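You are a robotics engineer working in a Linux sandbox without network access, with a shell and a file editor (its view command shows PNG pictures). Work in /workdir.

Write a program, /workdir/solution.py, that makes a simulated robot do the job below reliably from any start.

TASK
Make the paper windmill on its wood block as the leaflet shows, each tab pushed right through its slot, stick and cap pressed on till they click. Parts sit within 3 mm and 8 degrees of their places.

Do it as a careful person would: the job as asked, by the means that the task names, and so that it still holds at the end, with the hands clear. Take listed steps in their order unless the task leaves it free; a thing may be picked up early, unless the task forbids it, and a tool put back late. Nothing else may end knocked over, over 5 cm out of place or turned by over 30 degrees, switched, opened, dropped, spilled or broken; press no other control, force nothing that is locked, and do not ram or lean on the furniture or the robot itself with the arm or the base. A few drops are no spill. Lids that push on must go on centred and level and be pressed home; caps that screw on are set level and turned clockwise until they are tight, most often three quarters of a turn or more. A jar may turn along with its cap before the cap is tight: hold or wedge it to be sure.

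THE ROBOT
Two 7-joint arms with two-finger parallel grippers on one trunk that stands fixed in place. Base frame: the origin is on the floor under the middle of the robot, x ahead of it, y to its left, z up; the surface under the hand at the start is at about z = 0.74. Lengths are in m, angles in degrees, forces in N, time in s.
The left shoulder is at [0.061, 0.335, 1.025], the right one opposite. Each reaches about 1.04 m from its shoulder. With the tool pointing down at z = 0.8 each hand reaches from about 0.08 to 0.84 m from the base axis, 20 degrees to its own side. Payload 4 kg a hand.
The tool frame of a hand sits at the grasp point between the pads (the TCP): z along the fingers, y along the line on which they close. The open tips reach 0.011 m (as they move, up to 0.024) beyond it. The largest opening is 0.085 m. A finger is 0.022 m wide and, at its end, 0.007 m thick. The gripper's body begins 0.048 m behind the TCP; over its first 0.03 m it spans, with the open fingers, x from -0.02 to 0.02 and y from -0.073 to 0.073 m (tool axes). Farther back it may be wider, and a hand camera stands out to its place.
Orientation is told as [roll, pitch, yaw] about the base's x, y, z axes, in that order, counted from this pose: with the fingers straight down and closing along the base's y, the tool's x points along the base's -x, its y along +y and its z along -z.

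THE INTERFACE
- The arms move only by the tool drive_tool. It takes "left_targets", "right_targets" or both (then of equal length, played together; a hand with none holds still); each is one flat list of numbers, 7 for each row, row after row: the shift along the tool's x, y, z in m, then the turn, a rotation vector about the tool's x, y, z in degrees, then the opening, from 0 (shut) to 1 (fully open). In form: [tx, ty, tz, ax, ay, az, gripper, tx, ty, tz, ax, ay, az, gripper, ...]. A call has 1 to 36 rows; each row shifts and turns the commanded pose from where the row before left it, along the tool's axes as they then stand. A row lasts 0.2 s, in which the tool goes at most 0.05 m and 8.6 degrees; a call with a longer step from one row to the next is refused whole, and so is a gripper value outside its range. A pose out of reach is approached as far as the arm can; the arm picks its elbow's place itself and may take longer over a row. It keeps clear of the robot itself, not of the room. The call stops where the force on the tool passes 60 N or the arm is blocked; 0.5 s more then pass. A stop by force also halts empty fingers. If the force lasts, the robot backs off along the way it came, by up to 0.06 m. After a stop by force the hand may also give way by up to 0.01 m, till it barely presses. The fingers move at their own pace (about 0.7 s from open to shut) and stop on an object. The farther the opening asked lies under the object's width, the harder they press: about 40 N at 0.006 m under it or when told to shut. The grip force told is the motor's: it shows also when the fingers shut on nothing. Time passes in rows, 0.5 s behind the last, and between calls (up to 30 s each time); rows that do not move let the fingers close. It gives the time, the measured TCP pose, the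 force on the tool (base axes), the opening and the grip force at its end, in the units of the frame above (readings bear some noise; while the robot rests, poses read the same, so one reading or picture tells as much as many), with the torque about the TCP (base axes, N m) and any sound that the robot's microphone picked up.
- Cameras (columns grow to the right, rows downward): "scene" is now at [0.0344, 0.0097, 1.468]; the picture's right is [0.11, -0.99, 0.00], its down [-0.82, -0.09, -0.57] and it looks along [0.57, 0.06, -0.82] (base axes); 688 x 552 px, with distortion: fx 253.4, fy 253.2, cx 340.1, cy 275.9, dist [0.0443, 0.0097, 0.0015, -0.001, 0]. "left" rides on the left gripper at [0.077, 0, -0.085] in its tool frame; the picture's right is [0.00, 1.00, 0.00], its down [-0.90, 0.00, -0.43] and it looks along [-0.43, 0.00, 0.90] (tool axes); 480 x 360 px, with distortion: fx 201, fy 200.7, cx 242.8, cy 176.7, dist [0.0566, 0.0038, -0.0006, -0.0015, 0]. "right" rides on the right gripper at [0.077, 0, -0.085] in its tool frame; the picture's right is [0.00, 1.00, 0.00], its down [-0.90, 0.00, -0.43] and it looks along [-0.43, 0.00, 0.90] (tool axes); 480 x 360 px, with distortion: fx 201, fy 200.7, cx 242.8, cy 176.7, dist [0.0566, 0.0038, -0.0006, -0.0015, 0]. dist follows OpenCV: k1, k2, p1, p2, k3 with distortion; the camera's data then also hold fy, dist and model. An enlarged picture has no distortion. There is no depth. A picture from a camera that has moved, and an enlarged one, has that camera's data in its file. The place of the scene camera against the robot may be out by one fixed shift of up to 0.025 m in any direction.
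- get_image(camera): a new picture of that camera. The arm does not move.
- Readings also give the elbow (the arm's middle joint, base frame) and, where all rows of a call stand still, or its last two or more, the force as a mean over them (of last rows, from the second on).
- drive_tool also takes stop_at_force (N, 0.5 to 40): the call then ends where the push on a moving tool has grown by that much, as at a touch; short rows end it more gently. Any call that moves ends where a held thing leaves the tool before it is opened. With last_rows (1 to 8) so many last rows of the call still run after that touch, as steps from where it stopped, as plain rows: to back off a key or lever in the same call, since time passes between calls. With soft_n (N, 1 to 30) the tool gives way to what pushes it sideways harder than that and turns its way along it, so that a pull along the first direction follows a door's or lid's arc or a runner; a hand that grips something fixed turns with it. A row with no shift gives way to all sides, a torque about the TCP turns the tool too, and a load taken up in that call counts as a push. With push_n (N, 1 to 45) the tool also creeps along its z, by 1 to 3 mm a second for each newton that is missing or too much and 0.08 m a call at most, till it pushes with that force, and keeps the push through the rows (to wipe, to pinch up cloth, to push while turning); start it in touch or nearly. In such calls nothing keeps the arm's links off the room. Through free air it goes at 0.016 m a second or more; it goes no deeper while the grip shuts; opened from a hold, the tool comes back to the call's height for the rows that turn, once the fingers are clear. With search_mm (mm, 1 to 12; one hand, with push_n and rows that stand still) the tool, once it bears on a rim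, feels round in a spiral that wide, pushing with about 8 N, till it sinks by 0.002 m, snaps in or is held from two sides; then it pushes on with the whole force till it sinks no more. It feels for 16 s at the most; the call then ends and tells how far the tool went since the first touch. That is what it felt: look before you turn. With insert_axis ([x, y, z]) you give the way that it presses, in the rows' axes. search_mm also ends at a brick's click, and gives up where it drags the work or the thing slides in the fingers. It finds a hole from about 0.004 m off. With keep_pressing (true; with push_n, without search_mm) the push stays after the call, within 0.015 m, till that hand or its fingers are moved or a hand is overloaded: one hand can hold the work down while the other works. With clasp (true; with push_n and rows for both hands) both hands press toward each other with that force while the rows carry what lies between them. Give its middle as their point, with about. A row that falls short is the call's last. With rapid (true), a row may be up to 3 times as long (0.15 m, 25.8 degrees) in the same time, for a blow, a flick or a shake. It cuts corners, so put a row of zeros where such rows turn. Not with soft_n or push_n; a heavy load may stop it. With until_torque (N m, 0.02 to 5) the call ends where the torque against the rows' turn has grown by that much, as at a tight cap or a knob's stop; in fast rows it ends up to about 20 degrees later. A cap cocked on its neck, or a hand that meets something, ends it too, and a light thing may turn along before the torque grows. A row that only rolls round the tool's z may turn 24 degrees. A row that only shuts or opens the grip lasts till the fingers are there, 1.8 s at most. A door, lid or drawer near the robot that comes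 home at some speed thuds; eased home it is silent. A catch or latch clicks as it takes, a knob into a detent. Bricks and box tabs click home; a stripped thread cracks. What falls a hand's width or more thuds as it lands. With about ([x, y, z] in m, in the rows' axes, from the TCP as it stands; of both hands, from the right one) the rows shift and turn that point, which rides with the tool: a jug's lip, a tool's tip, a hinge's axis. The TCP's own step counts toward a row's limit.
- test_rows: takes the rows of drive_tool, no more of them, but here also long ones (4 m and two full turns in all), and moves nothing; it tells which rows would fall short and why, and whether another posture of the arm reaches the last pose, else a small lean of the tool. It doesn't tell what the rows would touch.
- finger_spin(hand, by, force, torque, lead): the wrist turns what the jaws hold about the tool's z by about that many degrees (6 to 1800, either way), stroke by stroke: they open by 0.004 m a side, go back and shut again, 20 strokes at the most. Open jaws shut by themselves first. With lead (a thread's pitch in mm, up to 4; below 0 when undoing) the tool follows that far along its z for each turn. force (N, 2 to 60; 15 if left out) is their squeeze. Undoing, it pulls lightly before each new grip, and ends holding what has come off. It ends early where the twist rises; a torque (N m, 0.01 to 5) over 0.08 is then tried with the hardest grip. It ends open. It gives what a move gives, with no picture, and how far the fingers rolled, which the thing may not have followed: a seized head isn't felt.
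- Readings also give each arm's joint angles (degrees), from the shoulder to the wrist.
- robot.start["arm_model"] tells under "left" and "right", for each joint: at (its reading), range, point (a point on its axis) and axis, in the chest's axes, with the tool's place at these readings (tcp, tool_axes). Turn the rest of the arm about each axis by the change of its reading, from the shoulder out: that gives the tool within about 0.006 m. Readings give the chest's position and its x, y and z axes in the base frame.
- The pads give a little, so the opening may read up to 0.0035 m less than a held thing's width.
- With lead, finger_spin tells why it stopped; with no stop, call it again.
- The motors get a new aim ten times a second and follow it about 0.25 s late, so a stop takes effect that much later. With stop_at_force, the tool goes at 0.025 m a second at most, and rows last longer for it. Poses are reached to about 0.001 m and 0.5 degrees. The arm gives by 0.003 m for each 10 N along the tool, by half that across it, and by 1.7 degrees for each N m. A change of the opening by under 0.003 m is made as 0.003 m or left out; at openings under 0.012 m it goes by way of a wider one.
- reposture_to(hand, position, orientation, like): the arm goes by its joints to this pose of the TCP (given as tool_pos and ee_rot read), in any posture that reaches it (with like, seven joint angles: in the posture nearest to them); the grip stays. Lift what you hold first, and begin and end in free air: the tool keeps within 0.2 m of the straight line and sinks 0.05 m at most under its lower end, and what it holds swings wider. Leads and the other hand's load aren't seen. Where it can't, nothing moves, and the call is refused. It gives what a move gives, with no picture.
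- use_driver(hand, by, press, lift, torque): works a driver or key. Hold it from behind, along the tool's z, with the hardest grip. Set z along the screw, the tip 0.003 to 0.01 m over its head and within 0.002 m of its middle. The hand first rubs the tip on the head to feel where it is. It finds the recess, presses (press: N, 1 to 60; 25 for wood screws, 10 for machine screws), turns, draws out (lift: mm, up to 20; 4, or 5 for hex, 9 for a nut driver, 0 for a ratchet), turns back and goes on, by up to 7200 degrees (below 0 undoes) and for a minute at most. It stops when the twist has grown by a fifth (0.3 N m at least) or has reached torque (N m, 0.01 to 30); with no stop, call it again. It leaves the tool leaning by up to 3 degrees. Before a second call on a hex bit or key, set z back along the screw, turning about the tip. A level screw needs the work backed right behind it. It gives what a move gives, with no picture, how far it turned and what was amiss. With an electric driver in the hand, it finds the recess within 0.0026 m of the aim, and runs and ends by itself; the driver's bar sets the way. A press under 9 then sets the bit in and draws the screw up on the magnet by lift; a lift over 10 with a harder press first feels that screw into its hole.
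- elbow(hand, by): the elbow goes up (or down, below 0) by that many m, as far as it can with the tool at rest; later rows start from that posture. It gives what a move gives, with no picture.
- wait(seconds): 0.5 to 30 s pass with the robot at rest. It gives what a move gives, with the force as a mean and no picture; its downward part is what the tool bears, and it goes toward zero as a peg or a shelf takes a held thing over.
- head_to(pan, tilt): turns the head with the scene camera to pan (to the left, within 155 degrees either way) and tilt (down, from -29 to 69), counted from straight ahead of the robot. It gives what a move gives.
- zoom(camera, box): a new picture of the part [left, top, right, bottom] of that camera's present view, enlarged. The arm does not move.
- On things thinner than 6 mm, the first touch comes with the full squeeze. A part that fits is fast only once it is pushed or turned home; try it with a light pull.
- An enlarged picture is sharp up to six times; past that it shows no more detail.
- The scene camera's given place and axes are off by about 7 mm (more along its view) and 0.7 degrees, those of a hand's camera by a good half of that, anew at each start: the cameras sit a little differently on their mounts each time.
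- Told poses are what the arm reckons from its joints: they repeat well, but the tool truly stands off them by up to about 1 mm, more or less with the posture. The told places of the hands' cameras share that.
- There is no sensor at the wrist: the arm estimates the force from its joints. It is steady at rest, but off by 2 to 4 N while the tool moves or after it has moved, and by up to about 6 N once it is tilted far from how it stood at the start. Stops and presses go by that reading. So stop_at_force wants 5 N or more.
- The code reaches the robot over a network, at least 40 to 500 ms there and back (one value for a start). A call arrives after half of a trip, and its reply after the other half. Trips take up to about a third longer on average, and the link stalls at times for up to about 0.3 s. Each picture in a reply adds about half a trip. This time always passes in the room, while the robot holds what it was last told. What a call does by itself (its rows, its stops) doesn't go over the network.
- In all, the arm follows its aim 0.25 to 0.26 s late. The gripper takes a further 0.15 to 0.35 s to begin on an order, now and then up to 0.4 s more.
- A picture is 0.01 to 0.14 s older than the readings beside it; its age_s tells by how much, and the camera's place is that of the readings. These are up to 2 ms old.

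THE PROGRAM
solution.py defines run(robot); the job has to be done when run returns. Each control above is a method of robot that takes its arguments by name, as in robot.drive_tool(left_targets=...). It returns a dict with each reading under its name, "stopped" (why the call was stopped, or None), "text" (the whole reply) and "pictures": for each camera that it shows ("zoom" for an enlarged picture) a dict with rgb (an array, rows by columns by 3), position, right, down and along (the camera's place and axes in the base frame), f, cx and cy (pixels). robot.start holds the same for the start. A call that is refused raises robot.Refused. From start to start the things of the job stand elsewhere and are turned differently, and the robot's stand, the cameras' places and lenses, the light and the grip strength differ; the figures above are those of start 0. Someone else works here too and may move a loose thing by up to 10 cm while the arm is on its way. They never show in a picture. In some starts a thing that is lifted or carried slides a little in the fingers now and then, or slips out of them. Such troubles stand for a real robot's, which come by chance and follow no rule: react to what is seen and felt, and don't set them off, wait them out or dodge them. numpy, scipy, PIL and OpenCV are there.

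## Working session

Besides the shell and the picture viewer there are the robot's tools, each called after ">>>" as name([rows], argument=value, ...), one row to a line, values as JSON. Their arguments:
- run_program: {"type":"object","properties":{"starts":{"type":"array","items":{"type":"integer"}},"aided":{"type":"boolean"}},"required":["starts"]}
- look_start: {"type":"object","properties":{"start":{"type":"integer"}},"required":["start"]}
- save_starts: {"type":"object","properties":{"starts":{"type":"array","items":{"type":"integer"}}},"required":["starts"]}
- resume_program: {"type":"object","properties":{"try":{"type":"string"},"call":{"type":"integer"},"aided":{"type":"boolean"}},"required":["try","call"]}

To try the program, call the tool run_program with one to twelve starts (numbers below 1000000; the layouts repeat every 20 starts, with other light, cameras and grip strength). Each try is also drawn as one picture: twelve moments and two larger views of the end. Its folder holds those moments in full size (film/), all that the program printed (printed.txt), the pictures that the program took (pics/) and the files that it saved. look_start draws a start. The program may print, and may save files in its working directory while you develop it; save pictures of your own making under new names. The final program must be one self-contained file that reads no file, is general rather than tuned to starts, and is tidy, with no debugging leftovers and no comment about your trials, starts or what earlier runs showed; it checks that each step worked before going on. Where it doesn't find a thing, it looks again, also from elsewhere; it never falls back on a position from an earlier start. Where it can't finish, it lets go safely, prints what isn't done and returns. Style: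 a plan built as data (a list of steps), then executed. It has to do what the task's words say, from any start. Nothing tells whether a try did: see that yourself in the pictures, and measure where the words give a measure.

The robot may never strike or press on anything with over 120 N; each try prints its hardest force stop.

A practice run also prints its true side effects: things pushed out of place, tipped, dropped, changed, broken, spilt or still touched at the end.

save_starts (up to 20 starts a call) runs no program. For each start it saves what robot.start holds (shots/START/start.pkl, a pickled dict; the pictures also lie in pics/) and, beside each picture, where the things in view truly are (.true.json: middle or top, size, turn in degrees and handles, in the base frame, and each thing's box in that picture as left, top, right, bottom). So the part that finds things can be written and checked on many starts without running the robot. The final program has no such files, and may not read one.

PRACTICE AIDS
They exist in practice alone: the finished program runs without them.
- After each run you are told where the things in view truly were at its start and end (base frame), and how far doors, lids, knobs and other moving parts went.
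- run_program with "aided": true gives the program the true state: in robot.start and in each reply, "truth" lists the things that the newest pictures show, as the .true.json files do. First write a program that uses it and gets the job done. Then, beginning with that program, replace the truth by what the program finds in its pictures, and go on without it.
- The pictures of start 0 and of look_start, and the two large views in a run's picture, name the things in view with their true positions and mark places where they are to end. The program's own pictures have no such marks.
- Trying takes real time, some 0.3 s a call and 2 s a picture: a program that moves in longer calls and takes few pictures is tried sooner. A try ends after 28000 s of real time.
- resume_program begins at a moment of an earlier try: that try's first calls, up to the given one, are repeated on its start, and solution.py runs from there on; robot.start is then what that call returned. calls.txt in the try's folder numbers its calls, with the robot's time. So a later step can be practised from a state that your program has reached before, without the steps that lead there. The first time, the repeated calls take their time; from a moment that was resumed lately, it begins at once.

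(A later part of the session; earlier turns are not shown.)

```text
truly, at the start (base frame, m): hub bead middle [0.555, 0.21, 0.757], turned 135.0 degrees; hub bead middle [0.298, 0.191, 0.757], turned -135.0 degrees; windmill card middle [0.425, 0.115, 0.776], turned -45.0 degrees; pinned stick middle [0.427, 0.28, 0.781], turned 0.0 degrees; pin cap middle [0.521, 0.399, 0.76], turned -20.0 degrees; windmill card second tip middle [0.479, 0.201, 0.776], turned to -0.0 degrees (shut 149.0, open 0.0); windmill card fourth tip middle [0.371, 0.029, 0.776], turned to -0.0 degrees (shut 149.0, open 0.0); windmill card fourth vane middle [0.411, 0.043, 0.776], turned to -0.0 degrees (shut 80.0, open 0.0); windmill card second vane middle [0.439, 0.187, 0.776], turned to -0.0 degrees (shut 80.0, open 0.0); paper windmill board middle [0.425, -0.005, 0.765], turned -90.0 degrees; windmill card third vane middle [0.353, 0.129, 0.776], turned to -0.0 degrees (shut 80.0, open 0.0); windmill card first tip middle [0.511, 0.061, 0.776], turned to -0.0 degrees (shut 149.0, open 0.0); windmill card first vane middle [0.497, 0.101, 0.776], turned to -0.0 degrees (shut 80.0, open 0.0); windmill card third tip middle [0.339, 0.169, 0.776], turned to -0.0 degrees (shut 149.0, open 0.0); bamboo handle middle [0.425, -0.298, 0.791], turned -90.0 degrees
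truly, at the end (base frame, m): hub bead middle [0.426, -0.125, 0.813], turned -57.0 degrees; windmill card middle [0.425, -0.124, 0.806], turned -48.0 degrees; pinned stick middle [0.425, -0.187, 0.809], turned -90.0 degrees; pin cap middle [0.426, -0.125, 0.829], turned 126.0 degrees; windmill card second vane middle [0.432, -0.063, 0.822], turned to 83.6 degrees (shut 80.0, open 0.0); windmill card second tip middle [0.436, -0.084, 0.826], turned to 146.5 degrees (shut 149.0, open 0.0); windmill card third tip middle [0.385, -0.114, 0.827], turned to 146.3 degrees (shut 149.0, open 0.0); windmill card third vane middle [0.364, -0.118, 0.823], turned to 84.2 degrees (shut 80.0, open 0.0); paper windmill board middle [0.425, -0.005, 0.765], turned -90.0 degrees; windmill card first tip middle [0.466, -0.135, 0.827], turned to 146.6 degrees (shut 149.0, open 0.0); windmill card fourth tip middle [0.415, -0.165, 0.827], turned to 146.2 degrees (shut 149.0, open 0.0); windmill card first vane middle [0.486, -0.131, 0.822], turned to 83.4 degrees (shut 80.0, open 0.0); windmill card fourth vane middle [0.419, -0.185, 0.823], turned to 84.5 degrees (shut 80.0, open 0.0); bamboo handle middle [0.425, -0.298, 0.791], turned -90.0 degrees; paper windmill leaflet middle [0.739, -0.017, 0.873], turned -97.0 degrees
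truly, parts that move: windmill card second tip turns from 149 (shut) to 0 (open) degrees: -0 at the start, -0 to 154.8 on the way, 146.5 at the end; windmill card fourth tip turns from 149 (shut) to 0 (open) degrees: -0 at the start, -1.1 to 154.6 on the way, 146.2 at the end; windmill card fourth vane turns from 80 (shut) to 0 (open) degrees: -0 at the start, -0 to 92.3 on the way, 84.5 at the end; windmill card second vane turns from 80 (shut) to 0 (open) degrees: -0 at the start, -0.1 to 93.3 on the way, 83.6 at the end; windmill card third vane turns from 80 (shut) to 0 (open) degrees: -0 at the start, -0.1 to 99.9 on the way, 84.2 at the end; windmill card first tip turns from 149 (shut) to 0 (open) degrees: -0 at the start, -0 to 154.8 on the way, 146.6 at the end; windmill card first vane turns from 80 (shut) to 0 (open) degrees: -0 at the start, -0.1 to 94.9 on the way, 83.4 at the end; windmill card third tip turns from 149 (shut) to 0 (open) degrees: -0 at the start, -0 to 154 on the way, 146.3 at the end
FINISHED

start 88: the program ran to its end; ended at 724 s after 351 calls; force stops 0; side effects: none; picture: runs/046_start88/film.png
truly, at the start (base frame, m): hub bead middle [0.427, 0.401, 0.757], turned -6.0 degrees; hub bead middle [0.408, 0.307, 0.757], turned -61.0 degrees; windmill card middle [0.525, 0.115, 0.776], turned -45.0 degrees; pinned stick middle [0.527, 0.28, 0.781], turned 0.0 degrees; pin cap middle [0.677, 0.389, 0.76], turned -134.0 degrees; windmill card fourth tip middle [0.471, 0.029, 0.776], turned to -0.0 degrees (shut 149.0, open 0.0); windmill card fourth vane middle [0.511, 0.043, 0.776], turned to -0.0 degrees (shut 80.0, open 0.0); windmill card third vane middle [0.453, 0.129, 0.776], turned to -0.0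 degrees (shut 80.0, open 0.0); paper windmill board middle [0.525, -0.005, 0.765], turned -90.0 degrees; windmill card third tip middle [0.439, 0.169, 0.776], turned to -0.0 degrees (shut 149.0, open 0.0); windmill card first tip middle [0.611, 0.061, 0.776], turned to -0.0 degrees (shut 149.0, open 0.0); windmill card first vane middle [0.597, 0.101, 0.776], turned to -0.0 degrees (shut 80.0, open 0.0); windmill card second vane middle [0.539, 0.187, 0.776], turned to -0.0 degrees (shut 80.0, open 0.0); windmill card second tip middle [0.579, 0.201, 0.776], turned to -0.0 degrees (shut 149.0, open 0.0); bamboo handle middle [0.525, -0.298, 0.791], turned -90.0 degrees
truly, at the end (base frame, m): hub bead middle [0.525, -0.125, 0.813], turned 98.0 degrees; windmill card middle [0.525, -0.124, 0.806], turned -45.0 degrees; pinned stick middle [0.525, -0.187, 0.809], turned -90.0 degrees; pin cap middle [0.525, -0.125, 0.829], turned 149.0 degrees; windmill card second vane middle [0.529, -0.063, 0.822], turned to 82.9 degrees (shut 80.0, open 0.0); windmill card second tip middle [0.534, -0.083, 0.827], turned to 146.8 degrees (shut 149.0, open 0.0); windmill card third tip middle [0.484, -0.115, 0.827], turned to 146.6 degrees (shut 149.0, open 0.0); windmill card third vane middle [0.464, -0.121, 0.823], turned to 83.5 degrees (shut 80.0, open 0.0); windmill card first tip middle [0.567, -0.134, 0.827], turned to 146.9 degrees (shut 149.0, open 0.0); paper windmill board middle [0.525, -0.005, 0.765], turned -90.0 degrees; windmill card first vane middle [0.587, -0.128, 0.823], turned to 82.6 degrees (shut 80.0, open 0.0); windmill card fourth tip middle [0.516, -0.165, 0.827], turned to 146.4 degrees (shut 149.0, open 0.0); windmill card fourth vane middle [0.522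, -0.185, 0.823], turned to 84.0 degrees (shut 80.0, open 0.0); bamboo handle middle [0.525, -0.298, 0.791], turned -90.0 degrees; paper windmill leaflet middle [0.861, -0.032, 0.873], turned -92.0 degrees
truly, parts that move: windmill card fourth tip turns from 149 (shut) to 0 (open) degrees: -0 at the start, -0.2 to 155.4 on the way, 146.4 at the end; windmill card fourth vane turns from 80 (shut) to 0 (open) degrees: -0 at the start, -0 to 91.3 on the way, 84 at the end; windmill card third vane turns from 80 (shut) to 0 (open) degrees: -0 at the start, -0.1 to 91.2 on the way, 83.5 at the end; windmill card third tip turns from 149 (shut) to 0 (open) degrees: -0 at the start, -0 to 154.5 on the way, 146.6 at the end; windmill card first tip turns from 149 (shut) to 0 (open) degrees: -0 at the start, -0 to 155.4 on the way, 146.9 at the end; windmill card first vane turns from 80 (shut) to 0 (open) degrees: -0 at the start, -0.1 to 91.9 on the way, 82.6 at the end; windmill card second vane turns from 80 (shut) to 0 (open) degrees: -0 at the start, -0.1 to 87.3 on the way, 82.9 at the end; windmill card second tip turns from 149 (shut) to 0 (open) degrees: -0 at the start, -0 to 155.2 on the way, 146.8 at the end
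FINISHED

start 91: the program ran to its end; ended at 661 s after 334 calls; force stops 0; side effects: none; picture: runs/046_start91/film.png
truly, at the start (base frame, m): hub bead middle [0.544, 0.408, 0.757], turned 30.0 degrees; hub bead middle [0.434, 0.366, 0.757], turned -60.0 degrees; windmill card middle [0.575, 0.165, 0.776], turned -45.0 degrees; pinned stick middle [0.577, 0.33, 0.781], turned 0.0 degrees; pin cap middle [0.669, 0.388, 0.76], turned -56.0 degrees; windmill card third tip middle [0.489, 0.219, 0.776], turned to -0.0 degrees (shut 149.0, open 0.0); windmill card second vane middle [0.589, 0.237, 0.776], turned to -0.0 degrees (shut 80.0, open 0.0); windmill card second tip middle [0.629, 0.251, 0.776], turned to -0.0 degrees (shut 149.0, open 0.0); windmill card third vane middle [0.503, 0.179, 0.776], turned to -0.0 degrees (shut 80.0, open 0.0); windmill card fourth tip middle [0.521, 0.079, 0.776], turned to -0.0 degrees (shut 149.0, open 0.0); windmill card fourth vane middle [0.561, 0.093, 0.776], turned to -0.0 degrees (shut 80.0, open 0.0); paper windmill board middle [0.575, 0.045, 0.765], turned -90.0 degrees; windmill card first vane middle [0.647, 0.151, 0.776], turned to -0.0 degrees (shut 80.0, open 0.0); windmill card first tip middle [0.661, 0.111, 0.776], turned to -0.0 degrees (shut 149.0, open 0.0)
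truly, at the end (base frame, m): hub bead middle [0.575, -0.075, 0.813], turned 79.0 degrees; windmill card middle [0.574, -0.075, 0.806], turned -46.0 degrees; pinned stick middle [0.575, -0.137, 0.809], turned -90.0 degrees; pin cap middle [0.574, -0.075, 0.83], turned -118.0 degrees; windmill card second vane middle [0.579, -0.014, 0.822], turned to 83.2 degrees (shut 80.0, open 0.0); windmill card second tip middle [0.584, -0.034, 0.826], turned to 146.7 degrees (shut 149.0, open 0.0); windmill card third tip middle [0.533, -0.065, 0.827], turned to 147.1 degrees (shut 149.0, open 0.0); windmill card third vane middle [0.513, -0.07, 0.823], turned to 82.3 degrees (shut 80.0, open 0.0); paper windmill board middle [0.575, 0.045, 0.765], turned -90.0 degrees; windmill card first tip middle [0.616, -0.085, 0.827], turned to 146.8 degrees (shut 149.0, open 0.0); windmill card fourth tip middle [0.565, -0.116, 0.827], turned to 146.4 degrees (shut 149.0, open 0.0); windmill card first vane middle [0.636, -0.08, 0.822], turned to 82.9 degrees (shut 80.0, open 0.0); windmill card fourth vane middle [0.57, -0.136, 0.823], turned to 84.0 degrees (shut 80.0, open 0.0); bamboo handle middle [0.575, -0.248, 0.791], turned -90.0 degrees; paper windmill leaflet middle [0.942, 0.025, 0.873], turned -81.0 degrees
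truly, parts that move: windmill card third tip turns from 149 (shut) to 0 (open) degrees: -0 at the start, -0 to 155.3 on the way, 147.1 at the end; windmill card second vane turns from 80 (shut) to 0 (open) degrees: -0 at the start, -0.1 to 91.8 on the way, 83.2 at the end; windmill card second tip turns from 149 (shut) to 0 (open) degrees: -0 at the start, -0 to 155.2 on the way, 146.7 at the end; windmill card third vane turns from 80 (shut) to 0 (open) degrees: -0 at the start, -0.1 to 94.5 on the way, 82.3 at the end; windmill card fourth tip turns from 149 (shut) to 0 (open) degrees: -0 at the start, -0.2 to 155.1 on the way, 146.4 at the end; windmill card fourth vane turns from 80 (shut) to 0 (open) degrees: -0 at the start, -0 to 88.9 on the way, 84 at the end; windmill card first vane turns from 80 (shut) to 0 (open) degrees: -0 at the start, -0.1 to 94.1 on the way, 82.9 at the end; windmill card first tip turns from 149 (shut) to 0 (open) degrees: -0 at the start, -0 to 155.2 on the way, 146.8 at the end
   call 22 stopped in row 4 (left hand): the held thing left the tool; the commanded pose is now the 
Trying to set the stick on the handle's pegs: the left hand was stopped on its way: stopped in row 4 (left hand): the held thing left the tool; the commanded pose is now the measured one.
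FINISHED

start 92: the program ran to its end; ended at 671 s after 335 calls; force stops 0; side effects: none; picture: runs/046_start92/film.png
truly, at the start (base frame, m): hub bead middle [0.308, 0.256, 0.757], turned -107.0 degrees; hub bead middle [0.345, 0.234, 0.757], turned 33.0 degrees; windmill card middle [0.425, 0.015, 0.776], turned -45.0 degrees; pinned stick middle [0.427, 0.18, 0.781], turned 0.0 degrees; pin cap middle [0.511, 0.307, 0.76], turned -40.0 degrees; windmill card fourth vane middle [0.411, -0.057, 0.776], turned to -0.0 degrees (shut 80.0, open 0.0); windmill card second tip middle [0.479, 0.101, 0.776], turned to -0.0 degrees (shut 149.0, open 0.0); windmill card fourth tip middle [0.371, -0.071, 0.776], turned to -0.0 degrees (shut 149.0, open 0.0); windmill card first tip middle [0.511, -0.039, 0.776], turned to -0.0 degrees (shut 149.0, open 0.0); windmill card second vane middle [0.439, 0.087, 0.776], turned to -0.0 degrees (shut 80.0, open 0.0); windmill card first vane middle [0.497, 0.001, 0.776], turned to -0.0 degrees (shut 80.0, open 0.0); paper windmill board middle [0.425, -0.105, 0.765], turned -90.0 degrees; windmill card third vane middle [0.353, 0.029, 0.776], turned to -0.0 degrees (shut 80.0, open 0.0); windmill card third tip middle [0.339, 0.069, 0.776], turned to -0.0 degrees (shut 149.0, open 0.0); bamboo handle middle [0.425, -0.398, 0.791], turned -90.0 degrees; paper windmill leaflet middle [0.791, -0.148, 0.873], turned -71.0 degrees
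truly, at the end (base frame, m): hub bead middle [0.425, -0.225, 0.813], turned 77.0 degrees; windmill card middle [0.425, -0.225, 0.806], turned -46.0 degrees; pinned stick middle [0.425, -0.287, 0.809], turned -90.0 degrees; pin cap middle [0.425, -0.225, 0.829], turned 166.0 degrees; windmill card second vane middle [0.43, -0.163, 0.823], turned to 83.2 degrees (shut 80.0, open 0.0); windmill card second tip middle [0.435, -0.183, 0.827], turned to 146.7 degrees (shut 149.0, open 0.0); windmill card third tip middle [0.384, -0.215, 0.826], turned to 146.5 degrees (shut 149.0, open 0.0); windmill card third vane middle [0.364, -0.22, 0.822], turned to 83.6 degrees (shut 80.0, open 0.0); windmill card first tip middle [0.467, -0.234, 0.827], turned to 146.8 degrees (shut 149.0, open 0.0); paper windmill board middle [0.425, -0.105, 0.765], turned -90.0 degrees; windmill card fourth tip middle [0.416, -0.266, 0.826], turned to 146.4 degrees (shut 149.0, open 0.0); windmill card first vane middle [0.487, -0.229, 0.823], turned to 82.9 degrees (shut 80.0, open 0.0); windmill card fourth vane middle [0.421, -0.286, 0.822], turned to 84.0 degrees (shut 80.0, open 0.0); bamboo handle middle [0.425, -0.398, 0.791], turned -90.0 degrees; paper windmill leaflet middle [0.791, -0.148, 0.873], turned -71.0 degrees
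truly, parts that move: windmill card fourth vane turns from 80 (shut) to 0 (open) degrees: -0 at the start, -0 to 93 on the way, 84 at the end; windmill card second tip turns from 149 (shut) to 0 (open) degrees: -0 at the start, -0 to 155 on the way, 146.7 at the end; windmill card fourth tip turns from 149 (shut) to 0 (open) degrees: -0 at the start, -1 to 154.9 on the way, 146.4 at the end; windmill card first tip turns from 149 (shut) to 0 (open) degrees: -0 at the start, -0 to 153.7 on the way, 146.8 at the end; windmill card second vane turns from 80 (shut) to 0 (open) degrees: -0 at the start, -0 to 90.5 on the way, 83.2 at the end; windmill card first vane turns from 80 (shut) to 0 (open) degrees: -0 at the start, -0 to 92.6 on the way, 82.9 at the end; windmill card third vane turns from 80 (shut) to 0 (open) degrees: -0 at the start, -0.1 to 93 on the way, 83.6 at the end; windmill card third tip turns from 149 (shut) to 0 (open) degrees: -0 at the start, -0 to 154.4 on the way, 146.5 at the end
FINISHED

start 93: the program ran to its end; ended at 375 s after 174 calls; force stops 0; side effects: pw wheel is still touched; picture: runs/046_start93/film.png
truly, at the start (base frame, m): hub bead middle [0.454, 0.387, 0.757], turned 140.0 degrees; hub bead middle [0.719, 0.405, 0.757], turned -89.0 degrees; windmill card middle [0.575, 0.115, 0.776], turned -45.0 degrees; pinned stick middle [0.577, 0.28, 0.781], turned 0.0 degrees; pin cap middle [0.686, 0.336, 0.76], turned -21.0 degrees; windmill card fourth tip middle [0.521, 0.029, 0.776], turned to -0.0 degrees (shut 149.0, open 0.0); windmill card fourth vane middle [0.561, 0.043, 0.776], turned to -0.0 degrees (shut 80.0, open 0.0); windmill card third vane middle [0.503, 0.129, 0.776], turned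 to -0.0 degrees (shut 80.0, open 0.0); paper windmill board middle [0.575, -0.005, 0.765], turned -90.0 degrees; windmill card third tip middle [0.489, 0.169, 0.776], turned to -0.0 degrees (shut 149.0, open 0.0); windmill card first tip middle [0.661, 0.061, 0.776], turned to -0.0 degrees (shut 149.0, open 0.0); windmill card first vane middle [0.647, 0.101, 0.776], turned to -0.0 degrees (shut 80.0, open 0.0); windmill card second vane middle [0.589, 0.187, 0.776], turned to -0.0 degrees (shut 80.0, open 0.0); bamboo handle middle [0.575, -0.298, 0.791], turned -90.0 degrees; windmill card second tip middle [0.629, 0.202, 0.776], turned to -0.0 degrees (shut 149.0, open 0.0)
truly, at the end (base frame, m): hub bead middle [0.454, 0.387, 0.757], turned 140.0 degrees; hub bead middle [0.577, -0.126, 0.799], turned 175.0 degrees; windmill card middle [0.578, -0.126, 0.805], turned -74.0 degrees; pinned stick middle [0.576, -0.187, 0.809], turned -91.0 degrees; pin cap middle [0.686, 0.336, 0.76], turned -21.0 degrees; windmill card third vane middle [0.522, -0.079, 0.798], turned to -0.2 degrees (shut 80.0, open 0.0); windmill card first tip middle [0.62, -0.192, 0.856], turned to 9.2 degrees (shut 149.0, open 0.0); windmill card second vane middle [0.625, -0.07, 0.801], turned to -0.0 degrees (shut 80.0, open 0.0); windmill card first vane middle [0.632, -0.166, 0.824], turned to 46.2 degrees (shut 80.0, open 0.0); windmill card fourth vane middle [0.531, -0.182, 0.81], turned to 0.9 degrees (shut 80.0, open 0.0); windmill card third tip middle [0.529, -0.037, 0.794], turned to -0.0 degrees (shut 149.0, open 0.0); windmill card second tip middle [0.667, -0.077, 0.804], turned to -0.0 degrees (shut 149.0, open 0.0); windmill card fourth tip middle [0.489, -0.175, 0.808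], turned to -0.4 degrees (shut 149.0, open 0.0); paper windmill board middle [0.575, -0.005, 0.765], turned -90.0 degrees; bamboo handle middle [0.575, -0.298, 0.791], turned -90.0 degrees; paper windmill leaflet middle [0.915, -0.087, 0.873], turned -77.0 degrees
truly, parts that move: windmill card fourth tip turns from 149 (shut) to 0 (open) degrees: -0 at the start, -0.4 to -0 on the way, -0.4 at the end; windmill card fourth vane turns from 80 (shut) to 0 (open) degrees: -0 at the start, -0 to 1.3 on the way, 0.9 at the end; windmill card third vane turns from 80 (shut) to 0 (open) degrees: -0 at the start, -0.2 to -0 on the way, -0.2 at the end; windmill card third tip turns from 149 (shut) to 0 (open) degrees: -0 at the start, -0 to -0 on the way, -0 at the end; windmill card first tip turns from 149 (shut) to 0 (open) degrees: -0 at the start, -0 to 11.5 on the way, 9.2 at the end; windmill card first vane turns from 80 (shut) to 0 (open) degrees: -0 at the start, -0.1 to 96.4 on the way, 46.2 at the end; windmill card second vane turns from 80 (shut) to 0 (open) degrees: -0 at the start, -0 to -0 on the way, -0 at the end; windmill card second tip turns from 149 (shut) to 0 (open) degrees: -0 at the start, -0 to -0 on the way, -0 at the end
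Trying to fold vane 1 and push its tab through its slot: the creases did not take.
Trying to fold vane 1 and push its tab through its slot: the creases did not take.
Trying to fold vane 1 and push its tab through its slot: the creases did not take.
Trying to fold vane 1 and push its tab through its slot: the creases did not take.
NOT DONE fold vane 1 and push its tab through its slot

start 94: the program ran to its end; ended at 662 s after 307 calls; force stops 0; side effects: none; picture: runs/046_start94/film.png
truly, at the start (base frame, m): hub bead middle [0.448, 0.195, 0.757], turned 137.0 degrees; hub bead middle [0.383, 0.334, 0.757], turned 121.0 degrees; windmill card middle [0.425, 0.065, 0.776], turned -45.0 degrees; pinned stick middle [0.427, 0.23, 0.781], turned 0.0 degrees; pin cap middle [0.584, 0.35, 0.76], turned -151.0 degrees; windmill card fourth tip middle [0.371, -0.021, 0.776], turned to -0.0 degrees (shut 149.0, open 0.0); windmill card fourth vane middle [0.411, -0.007, 0.776], turned to -0.0 degrees (shut 80.0, open 0.0); windmill card third vane middle [0.353, 0.079, 0.776], turned to -0.0 degrees (shut 80.0, open 0.0); windmill card third tip middle [0.339, 0.119, 0.776], turned to -0.0 degrees (shut 149.0, open 0.0); windmill card first vane middle [0.497, 0.051, 0.776], turned to -0.0 degrees (shut 80.0, open 0.0); windmill card first tip middle [0.511, 0.011, 0.776], turned to -0.0 degrees (shut 149.0, open 0.0); paper windmill board middle [0.425, -0.055, 0.765], turned -90.0 degrees; windmill card second tip middle [0.479, 0.152, 0.776], turned to -0.0 degrees (shut 149.0, open 0.0); windmill card second vane middle [0.439, 0.137, 0.776], turned to -0.0 degrees (shut 80.0, open 0.0)
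truly, at the end (base frame, m): hub bead middle [0.425, -0.174, 0.813], turned -148.0 degrees; windmill card middle [0.424, -0.174, 0.806], turned -46.0 degrees; pinned stick middle [0.425, -0.237, 0.809], turned -90.0 degrees; pin cap middle [0.425, -0.175, 0.829], turned 70.0 degrees; windmill card second vane middle [0.43, -0.113, 0.822], turned to 82.6 degrees (shut 80.0, open 0.0); windmill card second tip middle [0.435, -0.133, 0.827], turned to 146.9 degrees (shut 149.0, open 0.0); windmill card third tip middle [0.384, -0.164, 0.827], turned to 146.5 degrees (shut 149.0, open 0.0); windmill card third vane middle [0.363, -0.169, 0.823], turned to 83.7 degrees (shut 80.0, open 0.0); windmill card first tip middle [0.466, -0.184, 0.827], turned to 146.8 degrees (shut 149.0, open 0.0); paper windmill board middle [0.425, -0.055, 0.765], turned -90.0 degrees; windmill card fourth tip middle [0.415, -0.215, 0.827], turned to 146.4 degrees (shut 149.0, open 0.0); windmill card first vane middle [0.486, -0.179, 0.823], turned to 82.9 degrees (shut 80.0, open 0.0); windmill card fourth vane middle [0.419, -0.235, 0.823], turned to 84.0 degrees (shut 80.0, open 0.0); bamboo handle middle [0.425, -0.348, 0.791], turned -90.0 degrees; paper windmill leaflet middle [0.762, -0.121, 0.873], turned -103.0 degrees
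truly, parts that move: windmill card fourth tip turns from 149 (shut) to 0 (open) degrees: -0 at the start, -1.3 to 154.8 on the way, 146.4 at the end; windmill card fourth vane turns from 80 (shut) to 0 (open) degrees: -0 at the start, -0 to 91.8 on the way, 84 at the end; windmill card third vane turns from 80 (shut) to 0 (open) degrees: -0 at the start, -0.1 to 95 on the way, 83.7 at the end; windmill card third tip turns from 149 (shut) to 0 (open) degrees: -0 at the start, -0 to 154.8 on the way, 146.5 at the end; windmill card first vane turns from 80 (shut) to 0 (open) degrees: -0 at the start, -0 to 92.7 on the way, 82.9 at the end; windmill card first tip turns from 149 (shut) to 0 (open) degrees: -0 at the start, -0 to 155 on the way, 146.8 at the end; windmill card second tip turns from 149 (shut) to 0 (open) degrees: -0 at the start, -0 to 154.7 on the way, 146.9 at the end; windmill card second vane turns from 80 (shut) to 0 (open) degrees: -0 at the start, -0 to 93.1 on the way, 82.6 at the end
FINISHED

start 95: the program ran to its end; ended at 719 s after 314 calls; force stops 0; side effects: none; picture: runs/046_start95/film.png
truly, at the start (base frame, m): hub bead middle [0.504, 0.248, 0.757], turned -136.0 degrees; hub bead middle [0.321, 0.152, 0.757], turned -20.0 degrees; windmill card middle [0.425, 0.015, 0.776], turned -45.0 degrees; pinned stick middle [0.427, 0.18, 0.781], turned 0.0 degrees; pin cap middle [0.527, 0.299, 0.76], turned 151.0 degrees; windmill card fourth vane middle [0.411, -0.057, 0.776], turned to -0.0 degrees (shut 80.0, open 0.0); windmill card fourth tip middle [0.371, -0.071, 0.776], turned to -0.0 degrees (shut 149.0, open 0.0); windmill card first tip middle [0.511, -0.039, 0.776], turned to -0.0 degrees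 (shut 149.0, open 0.0); windmill card first vane middle [0.497, 0.001, 0.776], turned to -0.0 degrees (shut 80.0, open 0.0); paper windmill board middle [0.425, -0.105, 0.765], turned -90.0 degrees; windmill card second vane middle [0.439, 0.087, 0.776], turned to -0.0 degrees (shut 80.0, open 0.0); windmill card second tip middle [0.479, 0.101, 0.776], turned to -0.0 degrees (shut 149.0, open 0.0); windmill card third vane middle [0.353, 0.029, 0.776], turned to -0.0 degrees (shut 80.0, open 0.0); windmill card third tip middle [0.339, 0.069, 0.776], turned to -0.0 degrees (shut 149.0, open 0.0); paper windmill leaflet middle [0.74, -0.165, 0.873], turned -85.0 degrees; bamboo handle middle [0.425, -0.398, 0.791], turned -90.0 degrees
truly, at the end (base frame, m): hub bead middle [0.424, -0.225, 0.813], turned 78.0 degrees; windmill card middle [0.425, -0.224, 0.806], turned -46.0 degrees; pinned stick middle [0.425, -0.287, 0.809], turned -90.0 degrees; pin cap middle [0.425, -0.225, 0.83], turned 11.0 degrees; windmill card second vane middle [0.43, -0.163, 0.822], turned to 81.9 degrees (shut 80.0, open 0.0); windmill card second tip middle [0.435, -0.183, 0.827], turned to 147.2 degrees (shut 149.0, open 0.0); windmill card third tip middle [0.384, -0.215, 0.827], turned to 146.5 degrees (shut 149.0, open 0.0); windmill card third vane middle [0.364, -0.22, 0.822], turned to 83.6 degrees (shut 80.0, open 0.0); windmill card first tip middle [0.466, -0.234, 0.827], turned to 146.9 degrees (shut 149.0, open 0.0); paper windmill board middle [0.425, -0.105, 0.765], turned -90.0 degrees; windmill card fourth tip middle [0.415, -0.265, 0.827], turned to 146.4 degrees (shut 149.0, open 0.0); windmill card first vane middle [0.486, -0.229, 0.823], turned to 82.8 degrees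 (shut 80.0, open 0.0); windmill card fourth vane middle [0.421, -0.285, 0.823], turned to 84.0 degrees (shut 80.0, open 0.0); bamboo handle middle [0.425, -0.398, 0.791], turned -90.0 degrees; paper windmill leaflet middle [0.74, -0.165, 0.873], turned -85.0 degrees
truly, parts that move: windmill card fourth vane turns from 80 (shut) to 0 (open) degrees: -0 at the start, -0 to 90.3 on the way, 84 at the end; windmill card fourth tip turns from 149 (shut) to 0 (open) degrees: -0 at the start, -0 to 154.5 on the way, 146.4 at the end; windmill card first tip turns from 149 (shut) to 0 (open) degrees: -0 at the start, -0 to 154.6 on the way, 146.9 at the end; windmill card first vane turns from 80 (shut) to 0 (open) degrees: -0 at the start, -0.1 to 93.4 on the way, 82.8 at the end; windmill card second vane turns from 80 (shut) to 0 (open) degrees: -0 at the start, -0.1 to 93.4 on the way, 81.9 at the end; windmill card second tip turns from 149 (shut) to 0 (open) degrees: -0 at the start, -0 to 154.4 on the way, 147.2 at the end; windmill card third vane turns from 80 (shut) to 0 (open) degrees: -0 at the start, -0.1 to 94 on the way, 83.6 at the end; windmill card third tip turns from 149 (shut) to 0 (open) degrees: -0 at the start, -0 to 154.3 on the way, 146.5 at the end
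   call 142 stopped in row 5 (left hand): the held thing left the tool; the commanded pose is now the 
FINISHED

start 96: the program ran to its end; ended at 628 s after 311 calls; force stops 0; side effects: none; picture: runs/046_start96/film.png
truly, at the start (base frame, m): hub bead middle [0.632, 0.124, 0.757], turned -21.0 degrees; hub bead middle [0.39, 0.177, 0.757], turned 87.0 degrees; windmill card middle [0.525, -0.035, 0.776], turned -45.0 degrees; pinned stick middle [0.527, 0.13, 0.781], turned 0.0 degrees; pin cap middle [0.659, 0.19, 0.76], turned 156.0 degrees; windmill card fourth tip middle [0.471, -0.121, 0.776], turned to -0.0 degrees (shut 149.0, open 0.0); windmill card fourth vane middle [0.511, -0.107, 0.776], turned to -0.0 degrees (shut 80.0, open 0.0); paper windmill board middle [0.525, -0.155, 0.765], turned -90.0 degrees; windmill card first tip middle [0.611, -0.089, 0.776], turned to -0.0 degrees (shut 149.0, open 0.0); windmill card first vane middle [0.597, -0.049, 0.776], turned to -0.0 degrees (shut 80.0, open 0.0); windmill card third vane middle [0.453, -0.021, 0.776], turned to -0.0 degrees (shut 80.0, open 0.0); bamboo handle middle [0.525, -0.448, 0.791], turned -90.0 degrees; windmill card third tip middle [0.439, 0.019, 0.776], turned to -0.0 degrees (shut 149.0, open 0.0); windmill card second vane middle [0.539, 0.037, 0.776], turned to -0.0 degrees (shut 80.0, open 0.0); windmill card second tip middle [0.579, 0.052, 0.776], turned to -0.0 degrees (shut 149.0, open 0.0); paper windmill leaflet middle [0.862, -0.224, 0.873], turned -75.0 degrees
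truly, at the end (base frame, m): hub bead middle [0.525, -0.275, 0.813], turned -56.0 degrees; windmill card middle [0.526, -0.274, 0.806], turned -46.0 degrees; pinned stick middle [0.525, -0.337, 0.809], turned -90.0 degrees; pin cap middle [0.525, -0.275, 0.829], turned 91.0 degrees; windmill card second vane middle [0.531, -0.213, 0.823], turned to 82.6 degrees (shut 80.0, open 0.0); windmill card second tip middle [0.536, -0.233, 0.827], turned to 146.9 degrees (shut 149.0, open 0.0); windmill card third tip middle [0.485, -0.265, 0.827], turned to 146.5 degrees (shut 149.0, open 0.0); windmill card third vane middle [0.465, -0.27, 0.822], turned to 83.7 degrees (shut 80.0, open 0.0); windmill card first tip middle [0.567, -0.285, 0.827], turned to 146.8 degrees (shut 149.0, open 0.0); paper windmill board middle [0.525, -0.155, 0.765], turned -90.0 degrees; windmill card fourth tip middle [0.516, -0.315, 0.827], turned to 146.4 degrees (shut 149.0, open 0.0); windmill card first vane middle [0.587, -0.28, 0.823], turned to 82.9 degrees (shut 80.0, open 0.0); windmill card fourth vane middle [0.521, -0.336, 0.822], turned to 84.0 degrees (shut 80.0, open 0.0); bamboo handle middle [0.525, -0.448, 0.791], turned -90.0 degrees; paper windmill leaflet middle [0.862, -0.224, 0.873], turned -75.0 degrees
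truly, parts that move: windmill card fourth tip turns from 149 (shut) to 0 (open) degrees: -0 at the start, -0.4 to 154.6 on the way, 146.4 at the end; windmill card fourth vane turns from 80 (shut) to 0 (open) degrees: -0 at the start, -0 to 94.3 on the way, 84 at the end; windmill card first tip turns from 149 (shut) to 0 (open) degrees: -0 at the start, -0 to 154.7 on the way, 146.8 at the end; windmill card first vane turns from 80 (shut) to 0 (open) degrees: -0 at the start, -0.1 to 94.6 on the way, 82.9 at the end; windmill card third vane turns from 80 (shut) to 0 (open) degrees: -0 at the start, -0.1 to 93.8 on the way, 83.7 at the end; windmill card third tip turns from 149 (shut) to 0 (open) degrees: -0 at the start, -0 to 154.7 on the way, 146.5 at the end; windmill card second vane turns from 80 (shut) to 0 (open) degrees: -0 at the start, -0.2 to 93.2 on the way, 82.6 at the end; windmill card second tip turns from 149 (shut) to 0 (open) degrees: -0 at the start, -0 to 154.3 on the way, 146.9 at the end
FINISHED

start 97: the program ran to its end; ended at 712 s after 310 calls; force stops 0; side effects: none; picture: runs/046_start97/film.png
truly, at the start (base frame, m): hub bead middle [0.444, 0.319, 0.757], turned 93.0 degrees; hub bead middle [0.389, 0.257, 0.757], turned -50.0 degrees; windmill card middle [0.525, 0.115, 0.776], turned -45.0 degrees; pinned stick middle [0.527, 0.28, 0.781], turned 0.0 degrees; pin cap middle [0.632, 0.329, 0.76], turned -116.0 degrees; windmill card fourth tip middle [0.471, 0.029, 0.776], turned to -0.0 degrees (shut 149.0, open 0.0); windmill card fourth vane middle [0.511, 0.043, 0.776], turned to -0.0 degrees (shut 80.0, open 0.0); windmill card third vane middle [0.453, 0.129, 0.776], turned to -0.0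 degrees (shut 80.0, open 0.0); paper windmill board middle [0.525, -0.005, 0.765], turned -90.0 degrees; windmill card third tip middle [0.439, 0.169, 0.776], turned to -0.0 degrees (shut 149.0, open 0.0); windmill card second vane middle [0.539, 0.187, 0.776], turned to -0.0 degrees (shut 80.0, open 0.0); windmill card second tip middle [0.579, 0.202, 0.776], turned to -0.0 degrees (shut 149.0, open 0.0); windmill card first tip middle [0.611, 0.061, 0.776], turned to -0.0 degrees (shut 149.0, open 0.0); windmill card first vane middle [0.597, 0.101, 0.776], turned to -0.0 degrees (shut 80.0, open 0.0); bamboo handle middle [0.525, -0.298, 0.791], turned -90.0 degrees
truly, at the end (base frame, m): hub bead middle [0.525, -0.124, 0.813], turned -103.0 degrees; windmill card middle [0.525, -0.124, 0.806], turned -48.0 degrees; pinned stick middle [0.526, -0.187, 0.809], turned -90.0 degrees; pin cap middle [0.526, -0.125, 0.829], turned 179.0 degrees; windmill card second vane middle [0.532, -0.063, 0.822], turned to 83.1 degrees (shut 80.0, open 0.0); windmill card second tip middle [0.537, -0.083, 0.826], turned to 146.7 degrees (shut 149.0, open 0.0); windmill card third tip middle [0.485, -0.113, 0.827], turned to 146.5 degrees (shut 149.0, open 0.0); windmill card third vane middle [0.465, -0.118, 0.823], turned to 83.7 degrees (shut 80.0, open 0.0); paper windmill board middle [0.525, -0.005, 0.765], turned -90.0 degrees; windmill card first tip middle [0.567, -0.135, 0.827], turned to 146.8 degrees (shut 149.0, open 0.0); windmill card fourth tip middle [0.515, -0.165, 0.827], turned to 146.4 degrees (shut 149.0, open 0.0); windmill card first vane middle [0.587, -0.131, 0.822], turned to 82.9 degrees (shut 80.0, open 0.0); windmill card fourth vane middle [0.519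, -0.185, 0.823], turned to 84.0 degrees (shut 80.0, open 0.0); bamboo handle middle [0.525, -0.298, 0.791], turned -90.0 degrees; paper windmill leaflet middle [0.907, -0.08, 0.873], turned -73.0 degrees
truly, parts that move: windmill card fourth tip turns from 149 (shut) to 0 (open) degrees: -0 at the start, -1 to 154.3 on the way, 146.4 at the end; windmill card fourth vane turns from 80 (shut) to 0 (open) degrees: -0 at the start, -0 to 93.5 on the way, 84 at the end; windmill card third vane turns from 80 (shut) to 0 (open) degrees: -0 at the start, -0.1 to 97.5 on the way, 83.7 at the end; windmill card third tip turns from 149 (shut) to 0 (open) degrees: -0 at the start, -0 to 154.1 on the way, 146.5 at the end; windmill card second vane turns from 80 (shut) to 0 (open) degrees: -0 at the start, -0 to 91.4 on the way, 83.1 at the end; windmill card second tip turns from 149 (shut) to 0 (open) degrees: -0 at the start, -0 to 154.3 on the way, 146.7 at the end; windmill card first tip turns from 149 (shut) to 0 (open) degrees: -0 at the start, -0 to 155 on the way, 146.8 at the end; windmill card first vane turns from 80 (shut) to 0 (open) degrees: -0 at the start, -0 to 96.4 on the way, 82.9 at the end
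FINISHED
```

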